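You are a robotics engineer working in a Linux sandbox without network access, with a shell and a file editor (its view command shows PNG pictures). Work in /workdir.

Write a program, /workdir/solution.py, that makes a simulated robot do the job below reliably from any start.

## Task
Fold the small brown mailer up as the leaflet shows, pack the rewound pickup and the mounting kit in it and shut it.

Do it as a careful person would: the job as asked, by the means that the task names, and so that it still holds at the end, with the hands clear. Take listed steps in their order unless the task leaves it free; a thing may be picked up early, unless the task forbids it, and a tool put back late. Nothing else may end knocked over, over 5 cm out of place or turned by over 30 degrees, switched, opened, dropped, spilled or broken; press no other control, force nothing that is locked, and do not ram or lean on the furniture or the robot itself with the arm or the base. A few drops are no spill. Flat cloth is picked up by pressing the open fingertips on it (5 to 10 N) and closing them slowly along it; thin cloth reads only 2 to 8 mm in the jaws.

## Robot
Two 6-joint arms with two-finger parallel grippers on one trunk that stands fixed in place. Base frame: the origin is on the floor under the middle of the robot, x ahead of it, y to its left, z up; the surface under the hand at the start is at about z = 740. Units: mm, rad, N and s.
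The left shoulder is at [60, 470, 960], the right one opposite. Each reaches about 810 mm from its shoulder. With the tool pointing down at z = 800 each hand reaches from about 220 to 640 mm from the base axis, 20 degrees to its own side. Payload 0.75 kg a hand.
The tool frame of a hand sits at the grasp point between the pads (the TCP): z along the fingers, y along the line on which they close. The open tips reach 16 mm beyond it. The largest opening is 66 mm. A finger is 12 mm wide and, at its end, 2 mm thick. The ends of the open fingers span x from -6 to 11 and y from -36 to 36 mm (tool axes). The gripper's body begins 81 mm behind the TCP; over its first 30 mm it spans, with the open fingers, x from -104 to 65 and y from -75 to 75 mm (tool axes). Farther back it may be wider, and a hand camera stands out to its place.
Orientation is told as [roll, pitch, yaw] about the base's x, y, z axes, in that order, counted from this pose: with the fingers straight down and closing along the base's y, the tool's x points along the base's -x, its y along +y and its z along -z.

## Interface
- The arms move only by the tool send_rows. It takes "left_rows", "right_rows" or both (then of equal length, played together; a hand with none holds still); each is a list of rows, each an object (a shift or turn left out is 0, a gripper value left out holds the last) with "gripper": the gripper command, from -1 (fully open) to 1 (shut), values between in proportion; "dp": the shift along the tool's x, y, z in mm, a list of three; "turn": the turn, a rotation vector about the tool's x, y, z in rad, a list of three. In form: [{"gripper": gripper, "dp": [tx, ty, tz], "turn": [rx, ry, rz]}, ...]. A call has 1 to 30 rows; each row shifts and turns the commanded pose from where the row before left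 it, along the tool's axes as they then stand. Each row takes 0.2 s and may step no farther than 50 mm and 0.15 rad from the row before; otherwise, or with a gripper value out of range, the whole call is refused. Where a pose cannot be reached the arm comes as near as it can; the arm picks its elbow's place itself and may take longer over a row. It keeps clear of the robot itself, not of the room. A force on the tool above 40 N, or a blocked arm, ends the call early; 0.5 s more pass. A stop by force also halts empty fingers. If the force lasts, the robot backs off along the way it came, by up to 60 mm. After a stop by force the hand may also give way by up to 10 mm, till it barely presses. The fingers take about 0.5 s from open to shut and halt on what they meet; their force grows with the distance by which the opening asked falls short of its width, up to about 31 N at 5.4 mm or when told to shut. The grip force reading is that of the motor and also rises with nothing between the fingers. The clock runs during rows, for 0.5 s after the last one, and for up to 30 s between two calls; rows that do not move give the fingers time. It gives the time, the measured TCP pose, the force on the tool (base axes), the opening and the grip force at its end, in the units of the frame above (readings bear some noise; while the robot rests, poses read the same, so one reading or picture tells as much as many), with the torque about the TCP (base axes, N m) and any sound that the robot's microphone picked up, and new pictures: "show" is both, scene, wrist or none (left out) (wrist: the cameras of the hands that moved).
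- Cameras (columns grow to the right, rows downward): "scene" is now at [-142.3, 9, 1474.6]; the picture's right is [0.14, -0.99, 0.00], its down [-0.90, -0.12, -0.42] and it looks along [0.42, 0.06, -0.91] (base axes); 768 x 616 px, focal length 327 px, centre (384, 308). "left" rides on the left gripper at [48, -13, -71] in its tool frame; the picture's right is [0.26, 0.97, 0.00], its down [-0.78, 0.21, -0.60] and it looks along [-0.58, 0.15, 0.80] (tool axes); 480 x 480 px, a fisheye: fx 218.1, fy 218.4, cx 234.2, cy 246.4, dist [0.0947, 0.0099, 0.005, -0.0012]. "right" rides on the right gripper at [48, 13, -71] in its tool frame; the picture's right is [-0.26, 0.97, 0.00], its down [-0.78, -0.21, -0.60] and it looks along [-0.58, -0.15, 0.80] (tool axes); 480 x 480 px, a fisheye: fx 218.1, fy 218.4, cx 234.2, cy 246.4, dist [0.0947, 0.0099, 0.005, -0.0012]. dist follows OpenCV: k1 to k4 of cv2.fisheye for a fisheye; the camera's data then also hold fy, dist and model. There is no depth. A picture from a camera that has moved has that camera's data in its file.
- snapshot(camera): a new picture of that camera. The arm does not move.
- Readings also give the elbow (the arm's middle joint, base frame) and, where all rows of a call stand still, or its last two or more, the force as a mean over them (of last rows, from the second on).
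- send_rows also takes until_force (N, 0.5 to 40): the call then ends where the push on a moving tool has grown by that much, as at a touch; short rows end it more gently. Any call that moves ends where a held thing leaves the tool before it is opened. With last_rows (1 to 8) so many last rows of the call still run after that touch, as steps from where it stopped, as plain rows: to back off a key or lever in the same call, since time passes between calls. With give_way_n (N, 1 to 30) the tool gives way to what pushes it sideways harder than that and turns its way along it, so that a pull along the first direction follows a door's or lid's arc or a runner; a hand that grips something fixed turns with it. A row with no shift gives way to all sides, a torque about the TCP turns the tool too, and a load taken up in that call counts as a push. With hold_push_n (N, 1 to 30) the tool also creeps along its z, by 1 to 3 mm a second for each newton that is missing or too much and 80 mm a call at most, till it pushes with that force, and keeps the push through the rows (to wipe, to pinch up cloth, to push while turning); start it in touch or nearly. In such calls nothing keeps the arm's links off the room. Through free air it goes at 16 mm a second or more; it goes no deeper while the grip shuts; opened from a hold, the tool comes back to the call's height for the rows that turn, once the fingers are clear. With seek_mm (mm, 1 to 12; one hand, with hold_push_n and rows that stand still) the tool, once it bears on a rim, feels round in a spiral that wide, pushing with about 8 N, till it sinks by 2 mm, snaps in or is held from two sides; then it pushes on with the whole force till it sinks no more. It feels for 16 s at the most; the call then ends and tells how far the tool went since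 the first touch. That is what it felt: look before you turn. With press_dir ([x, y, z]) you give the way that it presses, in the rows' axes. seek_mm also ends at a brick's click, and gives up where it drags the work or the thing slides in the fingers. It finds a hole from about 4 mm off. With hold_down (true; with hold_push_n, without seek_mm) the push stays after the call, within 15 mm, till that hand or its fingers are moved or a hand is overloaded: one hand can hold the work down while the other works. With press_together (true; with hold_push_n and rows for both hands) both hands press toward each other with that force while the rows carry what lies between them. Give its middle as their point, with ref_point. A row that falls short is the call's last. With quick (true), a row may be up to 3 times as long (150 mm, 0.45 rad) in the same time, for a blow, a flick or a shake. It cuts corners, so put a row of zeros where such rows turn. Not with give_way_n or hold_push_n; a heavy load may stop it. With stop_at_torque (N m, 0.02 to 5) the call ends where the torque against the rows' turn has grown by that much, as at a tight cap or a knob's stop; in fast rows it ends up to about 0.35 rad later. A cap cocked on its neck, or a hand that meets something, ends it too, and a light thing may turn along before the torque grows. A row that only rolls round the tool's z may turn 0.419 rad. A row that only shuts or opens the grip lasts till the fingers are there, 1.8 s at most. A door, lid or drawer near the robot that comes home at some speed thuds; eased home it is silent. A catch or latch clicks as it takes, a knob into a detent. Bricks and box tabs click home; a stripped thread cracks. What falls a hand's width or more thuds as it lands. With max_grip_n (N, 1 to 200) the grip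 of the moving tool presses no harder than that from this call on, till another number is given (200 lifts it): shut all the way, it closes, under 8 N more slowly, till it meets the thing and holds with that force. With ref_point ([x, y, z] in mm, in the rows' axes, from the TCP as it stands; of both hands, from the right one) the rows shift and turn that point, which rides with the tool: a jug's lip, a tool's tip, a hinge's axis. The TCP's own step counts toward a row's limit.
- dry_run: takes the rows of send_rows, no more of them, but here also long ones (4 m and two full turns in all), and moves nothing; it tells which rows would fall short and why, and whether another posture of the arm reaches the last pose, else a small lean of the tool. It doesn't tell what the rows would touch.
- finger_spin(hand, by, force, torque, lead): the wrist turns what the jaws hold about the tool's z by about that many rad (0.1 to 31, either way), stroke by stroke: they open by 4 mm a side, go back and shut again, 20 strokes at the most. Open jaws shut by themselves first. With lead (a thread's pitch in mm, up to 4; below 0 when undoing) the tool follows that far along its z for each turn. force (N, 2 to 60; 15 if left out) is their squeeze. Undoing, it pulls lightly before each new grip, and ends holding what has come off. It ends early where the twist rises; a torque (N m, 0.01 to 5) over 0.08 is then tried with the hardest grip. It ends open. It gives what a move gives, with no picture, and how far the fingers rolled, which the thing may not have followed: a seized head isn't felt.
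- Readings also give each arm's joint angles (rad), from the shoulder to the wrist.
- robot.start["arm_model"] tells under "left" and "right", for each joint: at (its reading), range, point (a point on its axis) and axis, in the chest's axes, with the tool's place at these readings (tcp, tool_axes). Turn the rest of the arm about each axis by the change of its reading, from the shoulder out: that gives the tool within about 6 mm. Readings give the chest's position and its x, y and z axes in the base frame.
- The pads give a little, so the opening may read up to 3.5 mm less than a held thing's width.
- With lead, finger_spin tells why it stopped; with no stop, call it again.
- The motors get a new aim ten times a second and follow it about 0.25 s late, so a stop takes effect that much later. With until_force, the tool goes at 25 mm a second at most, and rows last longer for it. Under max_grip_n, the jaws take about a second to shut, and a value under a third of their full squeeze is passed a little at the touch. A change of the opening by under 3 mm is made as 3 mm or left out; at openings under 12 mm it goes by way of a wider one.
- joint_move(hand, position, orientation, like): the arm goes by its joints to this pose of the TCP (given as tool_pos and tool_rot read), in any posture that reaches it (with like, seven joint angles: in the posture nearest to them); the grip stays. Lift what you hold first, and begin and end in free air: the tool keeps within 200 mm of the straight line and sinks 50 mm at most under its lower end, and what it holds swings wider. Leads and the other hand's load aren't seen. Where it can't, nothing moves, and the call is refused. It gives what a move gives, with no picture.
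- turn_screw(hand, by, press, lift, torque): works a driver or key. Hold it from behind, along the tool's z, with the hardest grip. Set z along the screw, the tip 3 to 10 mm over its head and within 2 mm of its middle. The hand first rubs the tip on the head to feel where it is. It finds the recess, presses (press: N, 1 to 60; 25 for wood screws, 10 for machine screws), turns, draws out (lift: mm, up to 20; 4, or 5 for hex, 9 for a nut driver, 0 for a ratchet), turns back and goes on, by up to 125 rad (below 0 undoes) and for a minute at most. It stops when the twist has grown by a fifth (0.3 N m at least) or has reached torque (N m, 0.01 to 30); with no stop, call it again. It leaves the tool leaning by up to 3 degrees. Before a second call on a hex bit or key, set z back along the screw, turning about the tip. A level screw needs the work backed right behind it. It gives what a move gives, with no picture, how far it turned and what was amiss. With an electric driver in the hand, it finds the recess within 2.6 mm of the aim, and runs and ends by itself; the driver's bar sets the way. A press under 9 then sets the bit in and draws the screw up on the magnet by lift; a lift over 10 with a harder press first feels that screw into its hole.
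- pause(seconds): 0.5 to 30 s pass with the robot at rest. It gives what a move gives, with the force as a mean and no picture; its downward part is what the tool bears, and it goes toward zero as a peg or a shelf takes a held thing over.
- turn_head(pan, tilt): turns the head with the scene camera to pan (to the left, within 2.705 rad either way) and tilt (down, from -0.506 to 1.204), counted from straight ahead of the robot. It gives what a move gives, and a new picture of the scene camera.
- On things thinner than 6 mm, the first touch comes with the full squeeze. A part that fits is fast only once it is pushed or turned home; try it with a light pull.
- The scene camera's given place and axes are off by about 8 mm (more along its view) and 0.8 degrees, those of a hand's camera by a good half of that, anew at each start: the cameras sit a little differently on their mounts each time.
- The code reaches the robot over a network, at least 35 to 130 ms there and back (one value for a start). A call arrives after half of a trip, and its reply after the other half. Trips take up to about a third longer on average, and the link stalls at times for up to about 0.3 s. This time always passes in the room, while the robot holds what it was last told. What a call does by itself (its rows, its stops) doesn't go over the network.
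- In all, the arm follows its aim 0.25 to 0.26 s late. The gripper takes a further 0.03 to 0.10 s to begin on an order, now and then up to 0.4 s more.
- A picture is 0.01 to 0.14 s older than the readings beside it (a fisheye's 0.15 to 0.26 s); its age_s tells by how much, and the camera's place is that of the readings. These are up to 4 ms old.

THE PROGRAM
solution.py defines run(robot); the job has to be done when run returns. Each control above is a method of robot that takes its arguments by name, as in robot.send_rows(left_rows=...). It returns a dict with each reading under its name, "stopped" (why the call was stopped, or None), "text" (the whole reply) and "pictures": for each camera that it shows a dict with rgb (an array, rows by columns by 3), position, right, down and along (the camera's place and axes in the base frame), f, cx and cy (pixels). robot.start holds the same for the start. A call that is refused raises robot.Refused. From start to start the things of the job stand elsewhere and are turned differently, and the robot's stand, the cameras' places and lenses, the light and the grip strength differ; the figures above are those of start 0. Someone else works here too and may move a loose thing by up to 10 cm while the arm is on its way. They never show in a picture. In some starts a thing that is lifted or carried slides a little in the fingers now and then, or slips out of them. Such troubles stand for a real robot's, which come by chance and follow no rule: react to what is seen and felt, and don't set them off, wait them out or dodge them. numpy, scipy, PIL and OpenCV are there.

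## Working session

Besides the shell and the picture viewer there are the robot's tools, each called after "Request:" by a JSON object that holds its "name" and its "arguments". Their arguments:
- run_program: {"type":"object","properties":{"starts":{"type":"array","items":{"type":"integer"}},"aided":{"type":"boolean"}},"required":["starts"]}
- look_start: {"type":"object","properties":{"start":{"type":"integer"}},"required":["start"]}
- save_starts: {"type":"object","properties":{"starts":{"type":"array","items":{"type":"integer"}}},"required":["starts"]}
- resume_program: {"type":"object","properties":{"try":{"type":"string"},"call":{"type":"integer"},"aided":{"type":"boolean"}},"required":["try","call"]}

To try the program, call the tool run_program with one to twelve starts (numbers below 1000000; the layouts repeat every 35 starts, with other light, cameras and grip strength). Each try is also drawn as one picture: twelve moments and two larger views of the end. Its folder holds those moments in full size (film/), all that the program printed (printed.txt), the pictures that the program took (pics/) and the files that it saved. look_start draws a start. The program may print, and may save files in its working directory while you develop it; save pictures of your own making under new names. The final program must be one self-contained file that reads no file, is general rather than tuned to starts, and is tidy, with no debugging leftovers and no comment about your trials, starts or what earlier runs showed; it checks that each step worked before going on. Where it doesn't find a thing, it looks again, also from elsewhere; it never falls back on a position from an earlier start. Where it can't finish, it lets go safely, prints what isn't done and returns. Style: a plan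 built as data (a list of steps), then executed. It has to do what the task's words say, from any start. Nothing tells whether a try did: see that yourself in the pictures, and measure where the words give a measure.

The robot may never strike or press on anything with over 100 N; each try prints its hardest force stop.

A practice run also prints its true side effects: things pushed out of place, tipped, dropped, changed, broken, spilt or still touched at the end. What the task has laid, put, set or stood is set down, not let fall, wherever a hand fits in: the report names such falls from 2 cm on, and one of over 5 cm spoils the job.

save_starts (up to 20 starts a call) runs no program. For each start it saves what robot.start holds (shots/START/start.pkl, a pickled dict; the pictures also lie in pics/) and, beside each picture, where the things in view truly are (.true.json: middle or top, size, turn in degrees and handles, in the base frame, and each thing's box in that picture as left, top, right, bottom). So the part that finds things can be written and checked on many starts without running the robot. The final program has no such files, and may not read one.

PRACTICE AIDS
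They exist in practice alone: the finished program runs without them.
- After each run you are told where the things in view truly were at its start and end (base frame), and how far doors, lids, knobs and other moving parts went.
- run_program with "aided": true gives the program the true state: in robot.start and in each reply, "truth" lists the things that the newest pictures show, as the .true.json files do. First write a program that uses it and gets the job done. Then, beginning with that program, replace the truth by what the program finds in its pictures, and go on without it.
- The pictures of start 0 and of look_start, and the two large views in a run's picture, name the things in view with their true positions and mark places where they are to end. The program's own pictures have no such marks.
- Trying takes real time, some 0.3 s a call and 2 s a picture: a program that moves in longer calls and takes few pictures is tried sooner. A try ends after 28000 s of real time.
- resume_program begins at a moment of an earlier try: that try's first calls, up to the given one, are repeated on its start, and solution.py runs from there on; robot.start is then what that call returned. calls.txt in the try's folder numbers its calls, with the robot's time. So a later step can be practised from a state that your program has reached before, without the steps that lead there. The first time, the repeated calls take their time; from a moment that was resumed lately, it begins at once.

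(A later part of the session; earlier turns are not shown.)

```bash
cd /workdir; cat f/skills.py | head -420
```

```text
OUT, BACK, UP = EX, EY, EZ
OTHER = {"left": "right", "right": "left"}
SQUARE = -math.pi / 2
STATION_Y = 18.0
BOARD_ASIDE_Y = -345.0
SET_TIME = 10.0
SIDE_PARTS = (" outer", " top", " inner")


def cos(degrees):
    return math.cos(math.radians(degrees))


def sin(degrees):
    return math.sin(math.radians(degrees))


def lean(out=0.0, back=0.0):
    """The fingers' direction when the hand leans outward and toward the lid by these angles."""
    a = math.hypot(out, back) + 1e-9
    return -vec(out / a * sin(a), back / a * sin(a), cos(a))


def own(job, hand, v):
    """A direction told in the mailer's frame, with X toward the hand's own side."""
    return job.box[:3, :3] @ (np.asarray(v, float) * vec(-SIDE[hand], 1, 1))


def put(job, hand, point, z, x, finger=None, opening=0.0):
    """The tool's pose with its tip, or that of the finger on one side, at a point told as for own()."""
    R = aim(own(job, hand, z), own(job, hand, x))
    tip = TIP if finger is None else TIP + EY * np.sign(R[:, 1] @ own(job, hand, finger)) * opening / 2
    return at(R, job.box[:3, 3] + own(job, hand, point), tip)


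def drawn_back(T, distance):
    return moved(T, -T[:3, 2] * distance)


def parking(hand):
    return at(aim(-EZ, -EY * SIDE[hand]), (330, 480 * SIDE[hand], 930))


def park(job, hand):
    let_go(job, hand)
    if gap(job.arms[hand].goal, parking(hand))[0] > 45:
        job.travel(hand, parking(hand), grip=-1)


def ready(job, hand, x):
    """Brings a hand beside the mailer, rolled for what comes next, where its camera sees that side."""
    let_go(job, hand)
    T = put(job, hand, (190, -10, 120), lean(20), x)
    if max(np.divide(gap(job.arms[hand].goal, T), (15, 0.1))) > 1:
        job.travel(hand, T)


def inspect(job, hand, x, shift=3.0):
    ready(job, hand, x)
    job.look(hand, shift=shift)


def overview(job, hand, x, y):
    """Brings a hand to where its camera sees a place on the table from above."""
    R = aim(vec(0, -0.3 * SIDE[hand], -1), EY * SIDE[hand])
    job.travel(hand, at(R, (np.clip(x, 330, 440), np.clip(y * SIDE[hand] + 120, 100, 480) * SIDE[hand], 900)), grip=-1)


def find(job, name, centre, reach, floor=0.0):
    """Looks for a thing with the scene camera, and then with the right hand's."""
    for camera in ("scene", "right"):
        if camera == "right":
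            overview(job, camera, *centre[:2])
        place, fit = job.spot(job.shoot(camera)[0], name, centre, reach, floor=floor)
        if fit > THINGS[name].enough:
            job.places[name] = place
            return place
    raise Setback("the %s wasn't found" % name)


def survey(job):
    for hand in SIDE:
        job.sync(hand, parking(hand))
    cameras = ["left", "scene"] if job.attempt else ["scene"]
    if job.attempt:
        overview(job, "left", 380, 100 * job.attempt)
    shots, fresh = job.shoot(*cameras), job.tracker.state()
    job.tracker.hunt(shots[0], (380, 150, SQUARE), 260, 1.2)
    if job.tracker.update(shots, tries=6) < 0.5:
        job.tracker.restore(fresh)
        raise Setback("the flat mailer wasn't found")
    find(job, "board", (400, -170, 0), 230)
    job.note_clutter(shots[-1])


def viewpoint(job, hand, R, shot):
    """The place from which a hand, turned this way, sees most of the blank from near by."""
    arm, rim = job.arms[hand], apply(job.box, RIM_POINT[~RIM_CREASE][::5])
    far_limit = job.room_ahead(100, 300) - 55

    def worth(T):
        corners = apply(T, hull_corners(hand))
        if corners[:, 0].max() > far_limit or corners[:, 2].min() < TABLE + 60 or not arm.can_take(T, 55):
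            return 0.0
        points = apply(inv(T @ arm.mount), rim)
        uv = shot.pixels(points)
        return np.sum((shot.within(uv) & (uv[:, 1] < 225)) / np.maximum(np.linalg.norm(points, axis=1), 200))

    poses = [at(R, (x, y * SIDE[hand], z)) for x, y, z in lattice((380, 140, 850), (90, 200, 25), (30, 40, 25))]
    best = max(poses, key=worth)
    return best if worth(best) > 0.04 else None


def calibrate(job, hand):
    """Learns where the arm truly is from its camera's views of the flat blank."""
    views = [(15, 0, OUT), (30, -20, OUT), (45, 5, -BACK), (5, 15, -BACK), (45, 0, -OUT), (40, -10, BACK), (5, -20, BACK)]
    park(job, OTHER[hand])
    job.look()
    mirror, lens = rot(EZ, SQUARE) @ np.diag([-SIDE[hand], 1, 1]), View(job.robot.start["pictures"][hand])
    tracker, before, good = job.tracker, job.tracker.state(), 0
    for out, back, x in views[job.attempt:] + views[:job.attempt]:
        T = viewpoint(job, hand, aim(mirror @ lean(out, back), mirror @ x), lens)
        if T is None:
            continue
        job.travel(hand, T, grip=-1)
        guess, shots = tracker.state(), job.shoot(hand)
        if tracker.update(shots, tries=10 if good < 2 else 2) > 0.55:
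            good += 1
        else:
            tracker.restore(guess)
            job.look()
    if good < 4:
        tracker.restore(before)
        raise Setback("the %s camera's views don't fit the mailer" % hand)


def slide(job, hand, A, B, top):
    """Presses the open fingertips on something flat and draws it from A to B, poses at the table's level."""
    job.follow(hand, [moved(A, EZ * (top + 15))], step=15)
    job.follow(hand, [moved(A, EZ * top)], step=5)
    touch = job.arms[hand].now()[2, 3] - A[2, 3]
    beyond = unit(B[:3, 3] - A[:3, 3]) * 6
    path = [moved(A, EZ * (touch - 2)), moved(B, EZ * (touch - 2) + beyond)]
    job.follow(hand, path, step=10, push=-EZ * 9)
    job.follow(hand, [moved(B, EZ * (top + 70))], step=25)


def free_spot(job, R):
    """The point near the board's middle where the open fingertips have most room between the goods."""
    board = on_table(*job.places["board"])

    def room(point):
        tips, rooms = point + np.outer((-34, 34), R[:, 1]), [18.0]
        for name in ("kit", "pickup"):
            if name in job.places:
                local = np.abs(apply(inv(on_table(*job.places[name])), tips))[:, :2]
                size = vec(THINGS[name].length + 10, THINGS[name].width) / 2
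                rooms.append(np.linalg.norm(np.maximum(local - size, 0), axis=1).min())
        return min(rooms) - 0.1 * np.linalg.norm(point - board[:3, 3])

    return max((apply(board, (0, y, 0)) for y in range(-60, 61, 3)), key=room)


def shift_board(job, goal, within):
    arm = job.arms["right"]
    for _ in range(4):
        park(job, "right")
        place = find(job, "board", job.places["board"], 130)
        turn = 0.0 if len(goal) < 3 else wrap(2 * (goal[2] - place[2])) / 2
        if math.dist(place[:2], goal[:2]) < within and abs(turn) < 0.2:
            return
        job.places = {"board": place}
        for name in {"kit", "pickup"} - job.packed:
            find(job, name, place, 170, floor=THINGS["board"].height)
        carry = on_table(*goal[:2], place[2] + turn) @ inv(on_table(*place))
        axes = [aim(vec(-0.1, 0.2, -1), on_table(*place)[:3, 1] * s) for s in (1, -1)]
        choices = [at(R, free_spot(job, R)) for R in axes]
        choices = [A for A in choices if arm.can_take(A, 15) and arm.can_take(carry @ A, 15)]
        need(choices, "the board is out of reach")
        A = min(choices, key=lambda A: abs(arm.joints(A)[5]))
        job.travel("right", moved(A, EZ * 55), grip=-1)
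        job.board_home = place if job.board_home is None else job.board_home
        slide(job, "right", A, carry @ A, THINGS["board"].height)
        job.places["board"] = vec(*goal[:2], place[2] + turn)
    raise Setback("the board didn't go where it should")


def set_board_aside(job):
    shift_board(job, (min(400.0, job.room_ahead(BOARD_ASIDE_Y, 100) - 110), BOARD_ASIDE_Y), 20)


def station_x(job, flat):
    """How far out to work: as far as the front wall needs, but with the flat lid short of what stands there."""
    room = job.room_ahead(STATION_Y, 120)
    wanted = np.clip(room - 315, 385, 398)
    return np.clip(room - 278, 305, wanted) if flat else wanted


def station(job, flat=False):
    """Drags the unfinished mailer to where both hands can work on it."""
    goal = on_table(station_x(job, flat), STATION_Y, SQUARE)

    def press(hand, M, pin, height):
        R = aim(vec(0, -0.55 * SIDE[hand], -1), -EY * SIDE[hand])
        return at(R, apply(M, (-SIDE[hand] * pin[0], pin[1], height)))

    def reachable_pin(hand):
        pins = [(103, 80)] * flat + [(140, 0), (175, 0)]
        return next((pin for pin in pins if job.arms[hand].can_take(press(hand, job.box, pin, 2))), None)

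    for tries in range(6):
        distance, turn = gap(job.box, goal)
        if distance < 8 + 2 * tries and turn < 0.04 + 0.01 * tries:
            return
        for hand in SIDE:
            let_go(job, hand)
        pins = {hand: reachable_pin(hand) for hand in SIDE}
        P = lambda hand, M, height: press(hand, M, pins[hand], height)
        if all(pins.values()):
            for hand in SIDE:
                if gap(job.arms[OTHER[hand]].goal, P(hand, job.box, 30))[0] < 190:
                    park(job, OTHER[hand])
                job.travel(hand, P(hand, job.box, 30), grip=1)
            if job.look(*SIDE) > 12:
                continue
            job.trace({hand: line(job.arms[hand].goal, P(hand, job.box, 2), 6) for hand in SIDE})
            path = line(job.box, moved(goal, unit(goal[:3, 3] - job.box[:3, 3]) * 7), 8, 0.04)
            job.trace({hand: [P(hand, M, 3) for M in path] for hand in SIDE}, -EZ * 6)
            job.trace({hand: line(job.arms[hand].goal, P(hand, goal, 50), 20) for hand in SIDE})
            job.tracker.reset(PLACE, (*goal[:2, 3], SQUARE), (3, 3, 0.03))
            job.look(*SIDE, shift=9)
        else:
            hand = "left" if job.box[1, 3] > 0 else "right"
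            park(job, OTHER[hand])
            A = at(aim(vec(0, -0.3 * SIDE[hand], -1), -EY * SIDE[hand]), apply(job.box, (0, 45 * flat, 0)))
            shift = goal[:3, 3] + EY * max(50 - 20 * tries, 0) * SIDE[hand] - job.box[:3, 3]
            job.travel(hand, moved(A, EZ * 90), grip=-1)
            slide(job, hand, A, moved(A, shift), CARD)
            job.tracker.x[:2] += shift[:2] * 0.9
            job.look(hand, shift=20)
    raise Setback("the mailer didn't go where it should")


def centre_blank(job):
    job.look()
    station(job, flat=True)


PRESS_SPOTS = {
    "base, back": (69, 15, 47, 60),
    "base, front": (69, -27, 47, 46),
    "base, middle": (69, 0, 49, 30),
    "flap": (134, 0, 44, 60),
}


def hold_down(job, spot, hand="right"):
    """Presses the mailer on the table with two fingertips set apart."""
    if job.holds.get(hand) == spot:
        return
    X, Y, out, opening = PRESS_SPOTS[spot]
    if hand in job.holds:
        let_go(job, hand, 15)
    else:
        ready(job, hand, OUT)
    low = 5.5 * sin(out)
    P = lambda height: put(job, hand, (X, Y, height + low), lean(out), OUT)
    job.travel(hand, drawn_back(P(10), 25), grip=jaws(opening))
    need(job.look(OTHER[hand]) < 15, "the mailer has moved")
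    job.follow(hand, [P(10), P(2)], step=6)
    job.holds[hand] = spot
    job.relax(hand, -EZ * 20)
    need(apply(job.arms[hand].now(), TIP)[2] < TABLE + 9 + low, "the hand didn't come down on the card")


def front_grip(job, hand):
    return put(job, hand, (38, -53, 48), lean(45), -OUT)


def slide_box(job, hand, x, y):
    """With the front wall in the jaws, sets the box square at a place and holds it down there."""
    distance, turn = gap(job.box, on_table(x, y, SQUARE))
    if distance > 14 or turn > 0.07:
        job.tracker.reset(PLACE, (x, y, SQUARE), (6, 6, 0.03))
        job.follow(hand, [front_grip(job, hand)], step=8)
    job.relax(hand, -EZ * 10)


def hold_front(job, hand, x):
    if job.holds.get(hand) == "front wall":
        return
    inspect(job, hand, -OUT)
    job.travel(hand, moved(front_grip(job, hand), EZ * 40), grip=jaws(24))
    need(job.look(hand) < 12, "the mailer has moved")
    job.follow(hand, [front_grip(job, hand)], step=8)
    job.holds[hand] = "front wall"
    job.play({}, {hand: 1}, rest=3)
    slide_box(job, hand, x, STATION_Y)


def backstop_path(job, hand):
    P = lambda off: put(job, hand, (24, 58 + off, 38), lean(52, 29), OUT)
    return [moved(P(0), own(job, hand, (170, -20, 70))), moved(P(20), own(job, hand, (70, 0, 20))), P(15), P(-1)]


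def let_go(job, hand, far=70.0):
    hold, arm = job.holds.pop(hand, None), job.arms[hand]
    if hold == "front wall":
        job.relax(hand)
        job.play({}, {hand: jaws(13)}, rest=1)
        job.follow(hand, [drawn_back(moved(arm.goal, EZ * up), back) for up, back in ((15, 15), (20, 100))], step=15)
    elif hold in THINGS:
        if holding(job, hold):
            job.follow(hand, [moved(arm.goal, EZ * (TABLE + 105 - arm.goal[2, 3]))], step=15)
            job.travel(hand, moved(job.fetched_from, EZ * 80))
            job.follow(hand, [job.fetched_from], step=8)
        release(job, hold)
    elif hold == "back wall":
        job.follow(hand, backstop_path(job, hand)[-2::-1], step=15)
    elif hold:
        job.follow(hand, [drawn_back(moved(arm.goal, EZ * 10), back) for back in (0, far)], step=20)


def scoop(job, hand, panel, edge, radius, x, top=75.0):
    """The outer finger presses on a flat flap's cut edge and takes it up along its arc by friction."""
    arm, grip, press = job.arms[hand], 42, 11 + job.attempt
    P = lambda p, opening=grip: put(job, hand, vec(*edge, 0) + p, lean(4), x, OUT, opening)
    outward = lambda t: OUT * cos(t) + UP * sin(t)
    arc = lambda t, less: outward(t) * (radius - less) - OUT * radius
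    job.travel(hand, P(UP * 25 + OUT * 5, 66), grip=-1)
    job.look(hand)
    job.follow(hand, [P(UP * height + OUT * 5, 66) for height in (10, -2)], step=4)
    job.relax(hand, -EZ * 4)
    job.play({}, {hand: jaws(grip)}, rest=1)
    ground = apply(arm.now(), TIP)[2] - apply(P(vec(0, 0, 0)), TIP)[2]
    job.follow(hand, [P(arc(0, press) + UP * min(ground - 1, 2))], step=6)
    job.expect(panel, 15, 12)
    lifted = angle = 0.0
    while angle < top:
        lifted += min(3 + lifted / 6, 10)
        angle = math.degrees(lifted / radius)
        job.follow(hand, [P(arc(angle, np.interp(angle, [20, 70], [press, press / 2])))], step=4)
        if angle < 30 and (arm.now()[:3, 3] - arm.goal[:3, 3]) @ own(job, hand, outward(angle)) < 2.5:
            break
    job.follow(hand, [P(arc(angle, -12)), P(arc(angle, -12) + UP * 15)], step=8)
    job.expect(panel, max(0.45 * (angle - 11), 0), 14)
    inspect(job, hand, x)


def lift_ear(job, wall):
    """Bends up the left ear of a wall, so that the jaws get round it."""
    ear, s = "left %s ear" % wall, 1 if wall == "back" else -1
    if job.attempt:
        job.look()
    station(job, flat=wall == "back")
    for _ in range(5):
        if job.fold(ear) > 20 or job.fold(wall) > 15:
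            return
        ready(job, "left", -BACK)
        hold_down(job, "base, " + wall)
        scoop(job, "left", ear, (126, 76 * s), 46, -BACK)
    raise Setback("the ear didn't come up")


def raise_wall(job, wall):
    """Takes a wall by its ear and folds it far over, so that it stands when it springs back."""
    hand, ear, s = "left", "left %s ear" % wall, 1 if wall == "back" else -1

    def P(angle, deep=11):
        along, out = vec(0, s * cos(angle), sin(angle)), -lean(47)
        across = unit(out - along * (along @ out))
        return put(job, hand, vec(80, s * 51.5, 1.5) + across * 35 + along * 27 - out * deep, -out, along)

    if job.attempt:
        inspect(job, hand, -BACK, shift=8)
    if job.fold(wall) > 62:
        return
    if job.attempt:
        lift_ear(job, wall)
    hold_down(job, "flap")
    start = max(job.fold(wall), 0)
    job.travel(hand, moved(P(start, -35), EZ * 10), grip=jaws(26 + start / 3))
    job.follow(hand, [P(start, -22), P(start)], step=8)
    job.play({}, {hand: 1}, rest=3)
    for name, angle, spread in ((wall, 45, 20), (ear, 15, 14), ("right %s ear" % wall, 0, 8)):
        job.expect(name, angle, spread)
    job.follow(hand, [P(angle) for angle in np.arange(start + 5, 179, 7.5)], step=6)
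    job.wait(SET_TIME)
    job.follow(hand, [P(angle) for angle in np.linspace(170, 88, 7)], step=6)
    job.play({}, {hand: jaws(30)}, rest=1)
    job.follow(hand, [P(88, -60)], step=20)
    job.expect(wall, 60, 28)
    inspect(job, hand, -BACK, shift=6)
    need(job.fold(wall) > 62, "the wall didn't stay up")


def steady(job, hand):
    """The other hand holds the mailer for work on this hand's side."""
    if hand == "right":
        let_go(job, "right")
        hold_front(job, "left", station_x(job, False))
    elif "right" not in job.holds:
        job.look()
        station(job)
        ready(job, "left", BACK - OUT)
        hold_down(job, "flap")


def fold_ear(job, hand, wall):
    """Sweeps a standing wall's ear in, well past square."""
    s, ear = 1 if wall == "back" else -1, "%s %s ear" % (hand, wall)
    facing = "%s %s ear" % (hand, "front" if wall == "back" else "back")

    def P(angle):
        t = job.fold(wall) + np.interp(angle, [10, 50, 110, 140], [0, 5, 5, -2])
        up, inward = vec(0, s * cos(t), sin(t)), vec(0, -s * sin(t), cos(t))
        along, behind = OUT * cos(angle) + inward * sin(angle), OUT * sin(angle) - inward * cos(angle)
        point = vec(80, s * 51.5, 1.5) + up * 13 + along * 35 + behind * (2.5 + 4.5 * abs(cos(angle)))
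```

```bash
cd /workdir; sed -n 420,813p f/skills.py
```

```text
        point = vec(80, s * 51.5, 1.5) + up * 13 + along * 35 + behind * (2.5 + 4.5 * abs(cos(angle)))
        return put(job, hand, point, lean(45, -np.interp(angle, [30, 130], [0, 17]) * (s > 0)), BACK)

    steady(job, hand)
    inspect(job, hand, BACK - OUT)
    for far in (146, 156, 164):
        if job.fold(ear) > 68:
            return
        start = min(job.fold(ear), 60) - 28
        job.travel(hand, drawn_back(P(start), 50), grip=1)
        job.follow(hand, [P(start)], step=12)
        job.expect(ear, 60, 28)
        job.expect(facing, job.fold(facing), 4 + job.fold(facing) / 12)
        job.follow(hand, [P(angle) for angle in np.linspace(start, far, 14)[1:]], step=8)
        job.wait(SET_TIME)
        job.follow(hand, [drawn_back(P(far), 120)], step=12)
        inspect(job, hand, BACK - OUT)
    need(job.fold(ear) > 60, "the ear didn't stay in")


def square_wall(job, wall):
    """Nudges a wall that has sprung back until it stands nearly upright."""
    hand = "left"

    def P(angle, off):
        if wall == "front":
            return put(job, hand, (66, -51.5 - 42 * cos(angle) - off, 42), lean(45, -5), BACK)
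        return put(job, hand, (104, 51.5 + 112 * cos(angle) + off, 112), lean(45), BACK)

    steady(job, hand)
    for far in (95, 99, 104) if wall == "back" else (98, 104, 111):
        start = job.fold(wall)
        if start > 84.5:
            return
        job.travel(hand, drawn_back(P(start, 23), 50), grip=1)
        job.follow(hand, [P(start, 23), P(far, 7)], step=8)
        job.expect(wall, 85, 6)
        job.wait(3)
        job.follow(hand, [P(90, 23), drawn_back(P(90, 23), 50)], step=12)
        inspect(job, hand, BACK - OUT)
    need(job.fold(wall) > 80, "the wall doesn't stand upright")


def side_folds(job, hand):
    return np.cumsum([job.fold(hand + part) for part in SIDE_PARTS])


def astride_side(job, hand, X, z, out, front, opening=0.0):
    """The tool's pose with the tip of the inner finger at (X, z)."""
    return put(job, hand, (X, front / 5, z), lean(out, -front), -BACK, -OUT, opening)


def work_side(job, hand, waypoints):
    for waypoint in waypoints:
        job.follow(hand, [astride_side(job, hand, *waypoint)], step=5, grip=jaws(waypoint[-1]), ramp=True)
        need(gap(job.arms[hand].now(), job.arms[hand].goal)[0] < 17, "the side wall is stuck")


def lift_side(job, hand):
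    steady(job, hand)
    ready(job, hand, BACK)
    if hand == "left":
        hold_down(job, "base, middle")
    for _ in range(5):
        if side_folds(job, hand)[2] > 17:
            return
        job.expect(hand + " top", 3, 5)
        scoop(job, hand, hand + " inner", (205.7, -22), 60, BACK)
    raise Setback("the side flap didn't come up")


def crease_top(job, hand):
    """Raises the side with the shut fingers and irons the upper of its two folds with their backs."""
    P = lambda X, z, out, front=0: astride_side(job, hand, X, z, out, front)
    outer, top, inner = side_folds(job, hand)
    if outer < 30:
        X = 89.2 + 59.1 * cos(outer) + 6.7 * cos(top) + 59 * cos(inner)
        z = max(59.1 * sin(outer) + 6.7 * sin(top) + 59 * sin(inner) - 23.5, 8)
        job.travel(hand, P(X + 30, z + 40, 40), grip=1)
        job.follow(hand, [P(X, z, 40)])
        job.follow(hand, [P(185, 13, 43), P(152, 19, 47), P(141, 38, 47)], step=7)
    else:
        job.travel(hand, P(165, 70, 42), grip=1)
        job.follow(hand, [P(145, 34, 42)])
    job.follow(hand, [P(118, 48, 38), P(102, 52, 15, 20), P(99, 54, -12, 40)], step=7)
    job.follow(hand, [P(95, 54, -12, 40)], step=1.5, push=own(job, hand, vec(-11, 0, -11)))
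    job.wait(4)
    job.follow(hand, [P(97, 54, -12, 40), P(91, 55, 15, 15), P(88, 57, 50), P(88, 68, 56)], step=5)
    job.follow(hand, [P(78, 68, 58), P(66, 64, 58)], step=3, push=own(job, hand, vec(-4, 0, -9)))
    job.relax(hand, -EZ * 18)
    job.wait(SET_TIME)
    job.follow(hand, [P(75, 72, 56), P(125, 80, 45)], step=8)


def seat_side(job, hand):
    """Takes the side between the jaws, closes it, and strokes it downward till its tab clicks into the slot."""
    P = lambda *waypoint: astride_side(job, hand, *waypoint)
    job.travel(hand, P(112, 95, 35, 0, 40), grip=jaws(40))
    work_side(job, hand, [(92, 62, 35, 0, 40), (75, 66, 35, 3, 40), (62, 68, 32, 6, 38), (55, 62, 24, 10, 36),
                          (53, 50, 14, 14, 36), (53, 35, 6, 20, 36), (53, 17, 0, 26, 36)])
    for squeeze in (10, 14, 7):
        job.follow(hand, [P(72, 17, -2, 26, 14)], step=5, grip=jaws(14), ramp=True)
        job.follow(hand, [P(76, 17, -2, 26, 9)], step=1, grip=1, rest=4, max_grip_n=squeeze)
        if not job.clicks:
            job.follow(hand, [P(77, 8, -2, 26, 9)], step=2, push=-EZ * 16, rest=3)
        job.follow(hand, [P(70, 17, -2, 26, 20)], step=5, grip=jaws(20), max_grip_n=200)
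        if job.clicks:
            break
    job.follow(hand, [P(68, 80, 0, 26, 24)], step=10, grip=jaws(24))


def press_side(job, hand):
    """Presses on top of the doubled wall, which drives its tab home."""
    P = lambda z: put(job, hand, (77.5, 0, z), lean(6, -20), OUT)
    job.travel(hand, P(85), grip=1)
    job.follow(hand, [P(70), P(59)], step=4)
    job.relax(hand, -EZ * 16)
    job.wait(1)
    job.follow(hand, [P(85)], step=10)


def view_side(job, hand):
    """Finds out how far a side is rolled; gives whether it stands."""
    parts = [hand + part for part in SIDE_PARTS]
    for part in parts:
        job.expect(part, 55, 32)
    ready(job, hand, -BACK)
    states = ((3, 3, 35), (5, 10, 58), (45, 10, 50), (50, 52, 40), (47, 35, 72), (90, 70, 108), (90, 83, 96))
    job.look(hand, shift=8, guesses=[dict(zip(parts, state)) for state in states])
    return job.fold(parts[0]) > 80


def roll_side(job, hand):
    """Raises a side, rolls it over the ears and locks it."""
    if job.attempt:
        view_side(job, hand)
        lift_side(job, hand)
    else:
        job.clicks = 0
    if side_folds(job, hand)[1] < 68:
        crease_top(job, hand)
    if not job.clicks:
        seat_side(job, hand)
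    stands = job.clicks or view_side(job, hand)
    if stands and not job.clicks:
        press_side(job, hand)
    need(job.clicks or stands and job.attempt == 2, "the side's tab didn't click into its slot")
    for part, angle in zip(SIDE_PARTS + (" back ear", " front ear"), (90, 83, 96, 90, 90)):
        job.expect(hand + part, angle, 1)
    inspect(job, hand, -BACK, shift=5)


def fold_wing(job, hand, x):
    """Sweeps a wing of the standing lid round, well past square."""
    wing = hand + " wing"

    def P(angle):
        along, behind = OUT * cos(angle) - BACK * sin(angle), OUT * sin(angle) + BACK * cos(angle)
        hinge = vec(72, 51.5 + 94 * cos(job.fold("back")) + 35 * -sin(job.fold("lid")) - 2 - 3 * cos(angle) * (angle > 10), 94)
        return put(job, hand, hinge + along * 31 + behind * (2.5 + 4.5 * abs(cos(angle))), lean(58), -BACK)

    ready(job, hand, -BACK)
    hold_front(job, OTHER[hand], x)
    job.look(hand, shift=5)
    for far in (160, 168):
        if job.fold(wing) > 72:
            return
        start = min(job.fold(wing), 55) - 30
        job.travel(hand, drawn_back(P(start), 60), grip=1)
        job.follow(hand, [P(start)], step=12)
        job.expect(wing, 60, 28)
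        job.follow(hand, [P(angle) for angle in np.linspace(start, far, 14)[1:]], step=8)
        job.wait(SET_TIME)
        job.follow(hand, [P(angle) for angle in np.linspace(far, 75, 6)] + [drawn_back(P(75), 70)], step=15)
        job.expect("lid", job.fold("lid"), 4)
        inspect(job, hand, -BACK)
    need(job.fold(wing) > 65, "the wing didn't stay in")


def holding(job, name):
    return abs(job.arms["right"].opening - THINGS[name].width) < 6


def release(job, name):
    job.holds.pop("right", None)
    job.play({}, {"right": jaws(THINGS[name].width + 9)}, rest=2, max_grip_n=200)
    job.follow("right", [moved(job.arms["right"].goal, EZ * 25)], step=12)


def lies_within(T, place, half):
    return (np.abs(apply(inv(T), (*place[:2], TABLE))[:2]) < half).all()


def floor_at(job, place):
    """The height of what a thing at this place lies on."""
    if lies_within(job.box, place, (80, 50)):
        return CARD
    return THINGS["board"].height * lies_within(on_table(*job.places["board"]), place, (60, 80))


def in_box(job, X, Y, z):
    """The right hand's pose for goods in the box: it leans to the front to get past the lid."""
    return put(job, "right", (X, Y, z), lean(0, -20), BACK)


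def way_in(job, X):
    return [in_box(job, 130, -45, 90), in_box(job, X, -45, 88), in_box(job, X, 0, 86)]


def peer_into_box(job, name):
    """The thing's place in the box as the right hand sees it from above, or None."""
    place, fit = job.spot(job.shoot("right")[0], name, (*job.box[:2, 3], 0), (45, 70), floor=CARD)
    return place if fit > THINGS[name].enough * 0.8 else None


def grasp(job, name, place):
    """Takes a thing by its long sides, a little above the surface that the fingertips feel beside it."""
    hand, arm, thing, floor = "right", job.arms["right"], THINGS[name], floor_at(job, place)

    def grips(place):
        for s in (1, -1):
            along = on_table(*place)[:3, 0] * s
            yield at(aim(along * sin(20) - EZ * cos(20), along), (*place[:2], TABLE + floor))

    choices = [A for A in grips(place) if arm.can_take(A, 20)]
    need(choices, "the %s is out of reach" % name)
    A = max(choices, key=lambda A: A[:3, 0] @ vec(1, 0.3, 0))
    if floor != CARD:
        job.travel(hand, moved(A, EZ * 80), grip=jaws(thing.width + 26))
        place, fit = job.spot(job.shoot(hand)[0], name, place, 15, 0.2, floor)
        need(fit > thing.enough * 0.8, "the %s has moved" % name)
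        A = min(grips(place), key=lambda B: gap(A, B)[1])
    job.follow(hand, [moved(A, EZ * 30), moved(A, EZ * 8)], step=8, grip=jaws(thing.width + 22))
    job.follow(hand, [moved(A, -EZ * 4)], step=3)
    touch = arm.now()[2, 3] - A[2, 3]
    need(touch < 10, "the fingers came down on the %s" % name)
    job.fetched_from = moved(A, EZ * (touch + thing.grip_height))
    job.follow(hand, [job.fetched_from], step=3)
    job.settle(hand, 1.5, 2)
    job.holds[hand] = name
    job.play({}, {hand: 1}, rest=5, max_grip_n=thing.grip_force)
    need(holding(job, name), "the jaws missed the %s" % name)


def carry(job, name, move, *details, **options):
    move("right", *details, **options)
    need(holding(job, name), "the %s slipped out" % name)


def pack(job, name, X):
    """Sets a thing down on the floor of the box, lengthwise from front to back."""
    hand, thing, place = "right", THINGS[name], None
    if job.holds.get("left") == "front wall":
        slide_box(job, "left", 385, 0)
    ready(job, hand, -BACK)
    park(job, "left")
    job.look(hand, shift=5)
    way = way_in(job, X)
    if job.attempt:
        job.travel(hand, way[0], grip=jaws(thing.width + 22))
        job.follow(hand, way[1:], step=25)
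        place = peer_into_box(job, name)
        if place is None or name in job.packed:
            job.follow(hand, way[1::-1], step=25)
        if place is not None and name in job.packed:
            return
    job.packed.discard(name)
    if place is None:
        park(job, hand)
        grasp(job, name, find(job, name, (390, -200, 0), (170, 270), THINGS["board"].height))
        carry(job, name, job.follow, [moved(job.fetched_from, EZ * 75)], step=15)
        carry(job, name, job.travel, way[0])
        for T in way[1:]:
            carry(job, name, job.follow, [T], step=25)
    else:
        grasp(job, name, place)
    level = CARD + 2 + thing.grip_height
    carry(job, name, job.follow, [in_box(job, X, 4, level + 12)], step=10)
    carry(job, name, job.follow, [in_box(job, X, 4, level - 3)], step=4)
    release(job, name)
    job.packed.add(name)
    job.follow(hand, [in_box(job, X, -10, 76)], step=20)
    place = peer_into_box(job, name)
    job.follow(hand, way[1::-1], step=25)
    need(place is not None, "the %s doesn't lie in the box" % name)


def fold_tuck(job, x):
    """Pinches the tuck flap from the side, bends it square and brings the lid part of the way down."""
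    hand = "left"

    def P(lid, tuck, deep=9):
        way = lambda angle: vec(0, cos(job.fold("back") + angle), sin(job.fold("back") + angle))
        point = vec(66 - deep, 51.5, 1.5) + way(0) * 58.9 + way(lid) * 99.7 + way(lid + tuck) * 27
        return put(job, hand, point, way(lid + tuck) * sin(10) - OUT * cos(10), way(lid + tuck))

    if job.attempt:
        ready(job, hand, -BACK)
        hold_front(job, "right", x)
        job.look(hand, shift=5)
    lid, tuck = job.fold("lid"), job.fold("tuck")
    if tuck > 40:
        return
    job.travel(hand, P(lid, tuck, -60), grip=jaws(30))
    job.follow(hand, [P(lid, tuck)], step=10)
    job.settle(hand)
    job.play({}, {hand: 1}, rest=3)
    job.expect("lid", 18, 12)
    job.expect("tuck", 35, 20)
    job.follow(hand, [P(lid + (15 - lid) * t, tuck + (90 - tuck) * t) for t in np.linspace(0.09, 1, 11)], step=8)
    let_go(job, "right")
    job.follow(hand, [P(angle, 90) for angle in np.linspace(20, 50, 7)], step=6)
    job.wait(4)
    job.follow(hand, [P(angle, 25 + 1.3 * angle) for angle in np.linspace(46, 26, 4)], step=8)
    job.play({}, {hand: jaws(16)}, rest=1)
    job.follow(hand, [P(26, 59, -50)], step=12)
    ready(job, "right", -OUT)
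    job.look(*SIDE, shift=6)
    need(job.fold("tuck") > 35, "the tuck flap didn't stay bent")


def view_lid(job, *hands):
    """Finds out how far the lid is down; gives whether it is shut."""
    job.expect("lid", 65, 28)
    job.expect("tuck", 80, 22)
    job.look(*hands, shift=8, guesses=[{"lid": lid, "tuck": tuck} for lid, tuck in ((91, 88), (70, 103), (30, 55))])
    return job.fold("lid") > 86


def shut_lid(job):
    """With one hand behind the box, the other cages the lid's front corner and steers the flap inside."""
    hand, hinge, cage = "left", vec(-26, 51, 60.4), 41
    along, normal = lambda t: vec(0, -sin(t), cos(t)), lambda t: vec(0, cos(t), sin(t))

    def P(Y, z, lid):
        tip = vec(hinge[0], Y, z)
        tilt = next((t for t in range(60) if (tip + normal(t) * cage - hinge) @ normal(lid) > 0), 60)
        return put(job, hand, tip, lean(max(8, 18 - tilt / 2), -tilt), OUT, -BACK, cage)

    Q = lambda Y, z: put(job, hand, (hinge[0], Y, z), lean(12, -8), OUT, BACK, 60)
    ready(job, "right", -OUT)
    if job.attempt:
        ready(job, hand, OUT)
        if view_lid(job, *SIDE):
            return
    path = backstop_path(job, "right")
    job.travel("right", path[0], grip=1)
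    job.holds["right"] = "back wall"
    job.follow("right", path[1:], step=15)
    job.look(hand, shift=4)
    lid = job.fold("lid") + job.fold("back") - 88
    _, Y, z = hinge + along(lid) * 99.7 + along(lid + job.fold("tuck")) * 32
    job.travel(hand, moved(P(Y, z + 25, lid), own(job, hand, OUT) * 130), grip=jaws(cage))
    job.follow(hand, [P(Y, z + 25, lid)], step=35)
    job.expect("lid", 55, 18)
    job.expect("tuck", 72, 10)
    steering = ((-39, 123, 39), (-38, 106, 44), (-33, 96, 48), (-34, 83, 57), (-36, 75, 67), (-50, 71, 76))
    for waypoint in [(Y, z, lid)] + [waypoint for waypoint in steering if waypoint[1] < z]:
        job.follow(hand, [P(*waypoint)], step=4)
    job.follow(hand, [Q(-16, 71)], step=2, grip=jaws(60), ramp=True)
    job.follow(hand, [Q(-17, 60)], step=4)
    job.relax(hand, -EZ * 12)
    job.wait(SET_TIME)
    job.follow(hand, [Q(-17, 130)], step=12)
    ready(job, hand, OUT)
    ready(job, "right", OUT)
    need(view_lid(job, *SIDE), "the lid didn't stay shut")


def clear_boards_place(job):
    """Pushes the shut box to the left, out of the board's way."""
    hand = "right"
    for _ in range(3):
        short = job.board_home[1] + 205 - job.box[1, 3]
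        if short < 5:
            return
        park(job, "left")
        P = lambda X, z: put(job, hand, (X, 0, z), lean(35), -OUT)
        job.travel(hand, P(115, 70), grip=jaws(60))
        job.follow(hand, [P(100, 25)], step=15)
        job.follow(hand, [P(80 - short, 25)], step=10)
        job.follow(hand, [P(100 - short, 30), P(160 - short, 110)], step=25)
        job.tracker.x[:2] += own(job, hand, -OUT * (short + 5))[:2]
        job.look(hand, shift=12)


def put_board_back(job):
    shift_board(job, job.board_home, 18)


def stand_clear(job):
    for hand in SIDE:
        park(job, hand)
    need(view_lid(job), "the lid has come open")
```

```bash
cd /workdir; cat f/plan.py f/job.py f/arm.py
```

```text
PLAN = [
    ("find the mailer and the board", survey),
    ("measure the left arm", calibrate, "left"),
    ("measure the right arm", calibrate, "right"),
    ("slide the board aside", set_board_aside),
    ("bring the blank between the hands", centre_blank),
    ("measure the right arm over the blank", calibrate, "right"),
    ("measure the left arm over the blank", calibrate, "left"),
    ("bend up the back wall's ear", lift_ear, "back"),
    ("raise the back wall", raise_wall, "back"),
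    ("bend up the front wall's ear", lift_ear, "front"),
    ("raise the front wall", raise_wall, "front"),
    ("fold in the left front ear", fold_ear, "left", "front"),
    ("fold in the left back ear", fold_ear, "left", "back"),
    ("square the back wall", square_wall, "back"),
    ("square the front wall", square_wall, "front"),
    ("bend up the left side", lift_side, "left"),
    ("roll and lock the left side", roll_side, "left"),
    ("fold in the right front ear", fold_ear, "right", "front"),
    ("fold in the right back ear", fold_ear, "right", "back"),
    ("bend up the right side", lift_side, "right"),
    ("roll and lock the right side", roll_side, "right"),
    ("fold in the right wing", fold_wing, "right", 385),
    ("pack the mounting kit", pack, "kit", -21),
    ("pack the pickup", pack, "pickup", 27),
    ("fold in the left wing", fold_wing, "left", 365),
    ("bend the tuck flap", fold_tuck, 365),
    ("shut the lid", shut_lid),
    ("make room for the board", clear_boards_place),
    ("slide the board back", put_board_back),
    ("take the hands away", stand_clear),
]


def stand_down(job):
    """Frees both hands, the working one first, and takes them up from the table."""
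    for hand in sorted(SIDE, key=lambda hand: hand in job.holds):
        arm = job.arms[hand]
        try:
            if hand in job.holds:
                let_go(job, hand)
            elif apply(arm.now(), TIP)[2] < TABLE + 100 or arm.opening < 5:
                job.relax(hand)
                job.play({}, {hand: jaws(min(max(arm.opening + 8, 18), 66))}, rest=1, max_grip_n=200)
                job.follow(hand, [drawn_back(moved(arm.goal, EZ * 15), 75)], step=15)
            job.sync(hand)
        except (Setback, job.robot.Refused):
            continue


def carry_out(job, skill, details):
    """Tries a step up to three times; gives what went wrong, or None."""
    for job.attempt in range(3):
        try:
            return skill(job, *details)
        except (Setback, job.robot.Refused) as setback:
            trouble = str(setback)
            stand_down(job)
    return trouble


def run(robot):
    job = Job(robot)
    for number, (_, skill, *details) in enumerate(PLAN):
        trouble = carry_out(job, skill, details)
        if trouble:
            print("Gave up: %s. Not done: %s." % (trouble, "; ".join(step[0] for step in PLAN[number:])))
            return
    print("The mailer is folded, packed and shut.")


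def rounded(length, width, height, radius):
    """Points around the top of a block with rounded corners, and their outward normals."""
    turn = np.linspace(0, 2 * math.pi, 64, endpoint=False) + 0.05
    half = vec(length, width) / 2
    ray = np.c_[np.cos(turn), np.sin(turn)]
    ray *= half / np.abs(ray).max(1, keepdims=True)
    core = np.clip(ray, radius - half, half - radius)
    normal = (ray - core) / np.linalg.norm(ray - core, axis=1, keepdims=True)
    return np.c_[core + normal * radius, np.full(64, height)], np.c_[normal, np.zeros(64)]


def blue_cue(inside, outside):
    return np.tanh((outside[..., 1] - inside[..., 1]) / 0.5) * (inside[..., 2] < 0.25) * (outside[..., 2] > 0.3)


def cream_cue(inside, outside):
    paler = outside[..., 1] - inside[..., 1] + 0.7 * np.minimum(inside[..., 0] - outside[..., 0], 0.5)
    return np.tanh(paler / 0.4) * (inside[..., 1] > -0.08) * (inside[..., 0] > 4.3) * (outside[..., 1] > -0.1)


Thing = namedtuple("Thing", "length width height corner side cue enough grip_height grip_force")
THINGS = {
    "board": Thing(120, 160, 8, 2, 4, card_cue, 0.45, None, None),
    "kit": Thing(56, 40, 16, 2, 8, blue_cue, 0.2, 2.0, 9),
    "pickup": Thing(70, 18, 17, 8, 0, cream_cue, 0.5, 4.5, 16),
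}


class Job(Rig):
    """The robot with what it knows of the table."""

    def __init__(self, robot):
        Rig.__init__(self, robot)
        self.tracker = Tracker(self.arms)
        self.holds = {}
        self.places = {}
        self.packed = set()
        self.fetched_from = None
        self.attempt = 0
        self.board_home = None
        self.clutter = np.zeros((0, 2))

    @property
    def box(self):
        return self.tracker.box

    def fold(self, name):
        return self.tracker.fold(name)

    def expect(self, name, angle, spread):
        self.tracker.expect(name, angle, spread)

    def shoot(self, *cameras):
        self.wait(0.6)
        return [Shot(name, self.robot.snapshot(camera=name)["pictures"][name], self.arms) for name in cameras]

    def look(self, *hands, shift=3.0, guesses=({},)):
        """Brings the mailer's place and folds up to date; gives how far it had moved."""
        tracker, before, shots = self.tracker, self.box, self.shoot("scene", *hands)
        tracker.loosen(shift)
        guess = tracker.state()
        share = tracker.update(shots, 1 + int(shift // 4), guesses)
        if share < 0.6:
            near = tracker.state()
            tracker.restore(guess)
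            tracker.hunt(shots[0], guess[0][PLACE], 130, 0.7)
            wide = tracker.update(shots, 4, guesses)
            if wide < share + 0.05:
                tracker.restore(near)
            share = max(share, wide)
        if share < 0.4:
            tracker.restore(guess)
            raise Setback("the mailer doesn't look as it should")
        distance, turn = gap(before, self.box)
        return distance + turn * 100

    def spot(self, shot, name, centre, reach, turn=math.pi / 2, floor=0.0):
        """The best place for a thing in a shot, and how well it fits there."""
        thing = THINGS[name]
        points, normals = rounded(thing.length, thing.width, floor + thing.height, thing.corner)
        C = self.tracker.camera(shot)
        coarse = min(thing.width / 4, 8.0) * (1 if np.max(reach) > 40 else 0.6)
        return search(shot, C, points, normals, thing.cue, centre, reach, turn, coarse, thing.side)

    def note_clutter(self, shot):
        """Keeps the places on the far part of the table where something other than wood or card shows."""
        cells = lattice((620, -100), (140, 400), (5, 5))
        points = np.c_[cells, np.full(len(cells), TABLE)]
        tones = shot.sample(shot.project(points[None], self.tracker.camera(shot)))[0]
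        wood = np.median(tones[cells[:, 0] < 520], axis=0)
        white = (tones[:, 2] < 0.55 * wood[2]) & (tones[:, 0] > wood[0] + 0.15)
        off_board = np.linalg.norm(cells - self.places["board"][:2], axis=1) > 115
        self.clutter = cells[(white | (tones[:, 1] > wood[1] + 0.25)) & off_board]

    def room_ahead(self, y, half_width):
        ahead = np.sort(self.clutter[np.abs(self.clutter[:, 1] - y) < half_width, 0])
        return ahead[10] - 3 if len(ahead) > 10 else 760.0


LAG = vec(0.003, 0.0095, 0.0075, 0.002, 0.0035, 0.002)
LAG_BY_LOAD = vec(0.0, 0.00125, 0.0, 0.0, 0.0, 0.0)
SAG = vec(0.0, 0.0029, 0.002, 0.009, 0.007, 0.0)
SAG_KEPT = 0.8
STIFF = vec(130.0, 185.0, 400.0, 90.0, 110.0, 20.0)
EASY_LOW = vec(-2.9, -1.7, 0.35, -2.9, 0.2, -2.99)
PLATE_FRONT, PLATE_TOP = 170.0, 833.0
TIP = vec(2.9, 0.0, 16.0)


def weight_torque(hand, q):
    T, axes, points = chain(hand, q)
    links = ((0.8, (points[1] + points[2]) / 2, 2), (0.9, (points[2] + points[3]) / 2, 3),
             (0.9, points[3] + T[:3, 2] * 90, 5))
    torque = np.zeros(6)
    for mass, at, n in links:
        lever = at - points[:n]
        torque[:n] += mass * 9.81e-3 * (axes[:n, 1] * lever[:, 0] - axes[:n, 0] * lever[:, 1])
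    return torque


def aim(z, x):
    """Axes of a tool that points along z, with its x as near to x as can be."""
    z = unit(z)
    x = unit(np.asarray(x, float) - z * np.dot(x, z))
    return np.column_stack([x, np.cross(z, x), z])


def at(R, point, tip=TIP):
    return pose(R, np.asarray(point, float) - R @ tip)


def blend(A, B, t):
    w = rotvec(A[:3, :3].T @ B[:3, :3])
    return pose(A[:3, :3] @ rot(w, t), A[:3, 3] + (B[:3, 3] - A[:3, 3]) * t)


def gap(A, B):
    return np.linalg.norm(A[:3, 3] - B[:3, 3]), np.linalg.norm(rotvec(A[:3, :3].T @ B[:3, :3]))


def line(A, B, step, turn=0.1):
    d, a = gap(A, B)
    n = max(1, math.ceil(max(d / step, a / turn)))
    return [blend(A, B, (i + 1) / n) for i in range(n)]


class Arm:
    """One arm: what its readings truly mean, and which commands bring it where it is wanted."""

    def __init__(self, hand, start):
        self.hand = hand
        self.offset = np.zeros(6)
        self.shift = np.zeros(3)
        self.read(start)
        self.command = read_pose(start, hand)
        self.mount = inv(self.command) @ View(start["pictures"][hand]).T
        self.goal = self.now()
        self.grip = -1.0

    def read(self, reply):
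        self.q = ik(self.hand, read_pose(reply, self.hand), read_joints(reply, self.hand))
        self.opening = reply[self.hand + "_opening"]
        self.force = vec(*reply[self.hand + "_contact_force"])

    def correct(self, offset, shift):
        q = self.joints(self.goal)
        self.offset, self.shift = offset, shift
        self.goal = self.true_pose(q)

    def true_pose(self, q):
        return moved(fk(self.hand, q + self.offset), self.shift)

    def now(self):
        return self.true_pose(self.q)

    def joints(self, T):
        q = ik(self.hand, moved(T, -self.shift)) - self.offset
        q[5] = wrap(q[5])
        return q

    def can_take(self, T, margin=25.0):
        """Whether the arm reaches a pose at ease, with the gripper clear of the robot's base plate."""
        q = self.joints(T)
        if gap(self.true_pose(q), T)[0] > 1 or np.any(q < EASY_LOW) or np.any(q > HIGH - 0.06):
            return False
        corners = apply(T, hull_corners(self.hand))
        return np.maximum(corners[:, 0] - PLATE_FRONT, corners[:, 2] - PLATE_TOP).min() > margin

    def lag(self, q):
        return LAG + LAG_BY_LOAD * np.abs(weight_torque(self.hand, q))

    def strain(self):
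        """How far each joint lies short of its command, the weight's part aside."""
        return wrap(ik(self.hand, self.command) - self.q) + SAG * weight_torque(self.hand, self.q)

    def commands(self, path, push=None, lead=1.0):
        """Commanded poses along a path: each joint is led by its friction, and by a wanted push."""
        before, out = self.q, []
        side = np.clip(self.strain() / self.lag(self.q), -1, 1)
        for T in path:
            q = self.joints(T)
            side = np.clip(side + (q - before) / (LAG * 0.15), -1, 1)
            c = q + self.lag(q) * side * lead - SAG * weight_torque(self.hand, q)
            if push is not None:
                c += jacobian(self.hand, q)[:3].T @ push * 1e-3 / STIFF
            out.append(fk(self.hand, np.clip(c, LOW + 0.005, HIGH - 0.005)))
            before = q
        return out


class Setback(Exception):
    """A step didn't go as it should."""


def need(condition, complaint):
    if not condition:
        raise Setback(complaint)


class Rig:
    def __init__(self, robot):
        self.robot = robot
        self.reply = robot.start
        self.arms = {hand: Arm(hand, robot.start) for hand in SIDE}
        self.clicks = 0

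    def take(self, reply):
        self.reply = reply
        self.clicks += sum(row.count("click") for row in reply["text"].splitlines() if row.startswith("heard"))
        for arm in self.arms.values():
            arm.read(reply)

    def wait(self, seconds):
        self.take(self.robot.pause(seconds=seconds))

    def sync(self, hand, T=None):
        """A move by the joints, after which the commanded pose is known."""
        arm = self.arms[hand]
        q = arm.q if T is None else arm.joints(T)
        C = fk(hand, q)
        R = C[:3, :3] @ np.diag([-1.0, 1.0, -1.0])
        angles = [math.atan2(R[2, 1], R[2, 2]), -math.asin(R[2, 0]), math.atan2(R[1, 0], R[0, 0])]
        like = np.insert(q * np.where([1, 0, 0, 1, 0, 1], -SIDE[hand], 1), 2, 0.0)
        arm.command, arm.goal = C, arm.true_pose(q)
        self.take(self.robot.joint_move(hand=hand, position=C[:3, 3].tolist(), orientation=angles,
                                        like=like.tolist()))

    def play(self, commands, grips=None, rest=0, ramp=False, **options):
        """Sends each hand through its commanded poses, together."""
        grips = grips or {}
        hands = list(dict.fromkeys([*commands, *grips]))
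        poses = {h: [self.arms[h].command] for h in hands}
        for i in range(max([len(c) for c in commands.values()] + [1])):
            ends = {h: commands[h][min(i, len(commands[h]) - 1)] if h in commands else poses[h][-1] for h in hands}
            parts = max(len(line(poses[h][-1], ends[h], 49.0, 0.147)) for h in hands)
            for h in hands:
                poses[h] += [blend(poses[h][-1], ends[h], (k + 1) / parts) for k in range(parts)]
        moving = len(poses[hands[0]]) - 1
        ramps = {h: np.linspace(self.arms[h].grip if ramp else g, g, moving + 1)[1:] for h, g in grips.items()}
        for h in hands:
            poses[h] += [poses[h][-1]] * rest
        for first in range(0, moving + rest, 30):
            rows = {}
            for h in hands:
                part = poses[h][first:first + 31]
                steps = [inv(A) @ B for A, B in zip(part, part[1:])]
                rows[h + "_rows"] = [{"dp": D[:3, 3].tolist(), "turn": rotvec(D[:3, :3]).tolist()} for D in steps]
                for row, grip in zip(rows[h + "_rows"], ramps.get(h, [])[first:]):
                    self.arms[h].grip = row["gripper"] = float(grip)
                self.arms[h].command = part[-1]
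            self.take(self.robot.send_rows(**rows, **options))
            if self.reply["stopped"]:
                done = first + self.recover(hands)
                for h in grips:
                    self.arms[h].grip = ramps[h][min(done, moving) - 1]
                return self.play({h: poses[h][done + 1:] or poses[h][-1:] for h in hands}, grips, 0, ramp, **options)

    def recover(self, hands):
        """After a stop, gives the row to go on from: card that leaves the fingers is no cause for breaking off."""
        stop, idle = self.reply["stopped"], {h: [arm.command] for h, arm in self.arms.items() if h not in hands}
        for hand, arm in self.arms.items():
            if hand in hands or "measured" in stop:
                arm.command = fk(hand, arm.q - SAG_KEPT * SAG * weight_torque(hand, arm.q))
        row = re.search(r"row (\d+).*left the tool", stop)
        if row is None:
            for arm in self.arms.values():
                arm.goal = arm.now()
            raise Setback("a move was stopped: " + stop)
        if idle:
            self.play(idle)
        return max(int(row[1]), 1)

    def trace(self, paths, push=None, grips=None, **options):
        """Sends each hand along its path of true tool poses."""
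        for hand, path in paths.items():
            self.arms[hand].goal = path[-1]
        self.play({h: self.arms[h].commands(path, push) for h, path in paths.items()}, grips, **options)

    def follow(self, hand, poses, step=12.0, push=None, grip=None, **options):
        """Straight lines through true tool poses."""
        path = [self.arms[hand].goal]
        for T in poses:
            path += line(path[-1], T, step)
        self.trace({hand: path[1:]}, push, None if grip is None else {hand: grip}, **options)

    def travel(self, hand, T, grip=None):
        """Through free air, joint by joint."""
        arm = self.arms[hand]
        a, b = arm.q, arm.joints(T)
        n = max(len(line(arm.now(), T, 42.0, 0.135)), math.ceil(abs(b[5] - a[5]) / 0.135))
        path = [arm.true_pose(a + (b - a) * (i + 1) / n) for i in range(n - 1)] + [T]
        self.trace({hand: path}, None, None if grip is None else {hand: grip})
        if np.abs(arm.strain()).max() > 0.06:
            self.wait(0.5)
            if np.abs(arm.strain()).max() > 0.05:
                self.sync(hand)
                self.follow(hand, [T])

    def relax(self, hand, push=None):
        """Commands the place where the arm stands, so that it presses with the given push only."""
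        arm = self.arms[hand]
        arm.goal = arm.now()
        self.play({hand: arm.commands([arm.goal], push, lead=0.0)})

    def settle(self, hand, within=1.2, tries=3):
        """Takes out what is left between the tool and its goal."""
        arm = self.arms[hand]
        for _ in range(tries):
            if np.linalg.norm(apply(arm.now(), TIP) - apply(arm.goal, TIP)) < within:
                return
            miss = arm.joints(arm.goal) - arm.q
            strain, lag = arm.strain(), arm.lag(arm.q)
            turning = (miss * strain < 0.3 * lag * np.abs(miss)) & (np.abs(miss) > 0.0015)
            step = miss + np.where(turning, np.sign(miss) * lag * 0.9 - strain, 0)
            self.play({hand: [fk(hand, ik(hand, arm.command) + step)]})


def jaws(opening):
    return 1.0 - opening / 33.0
```

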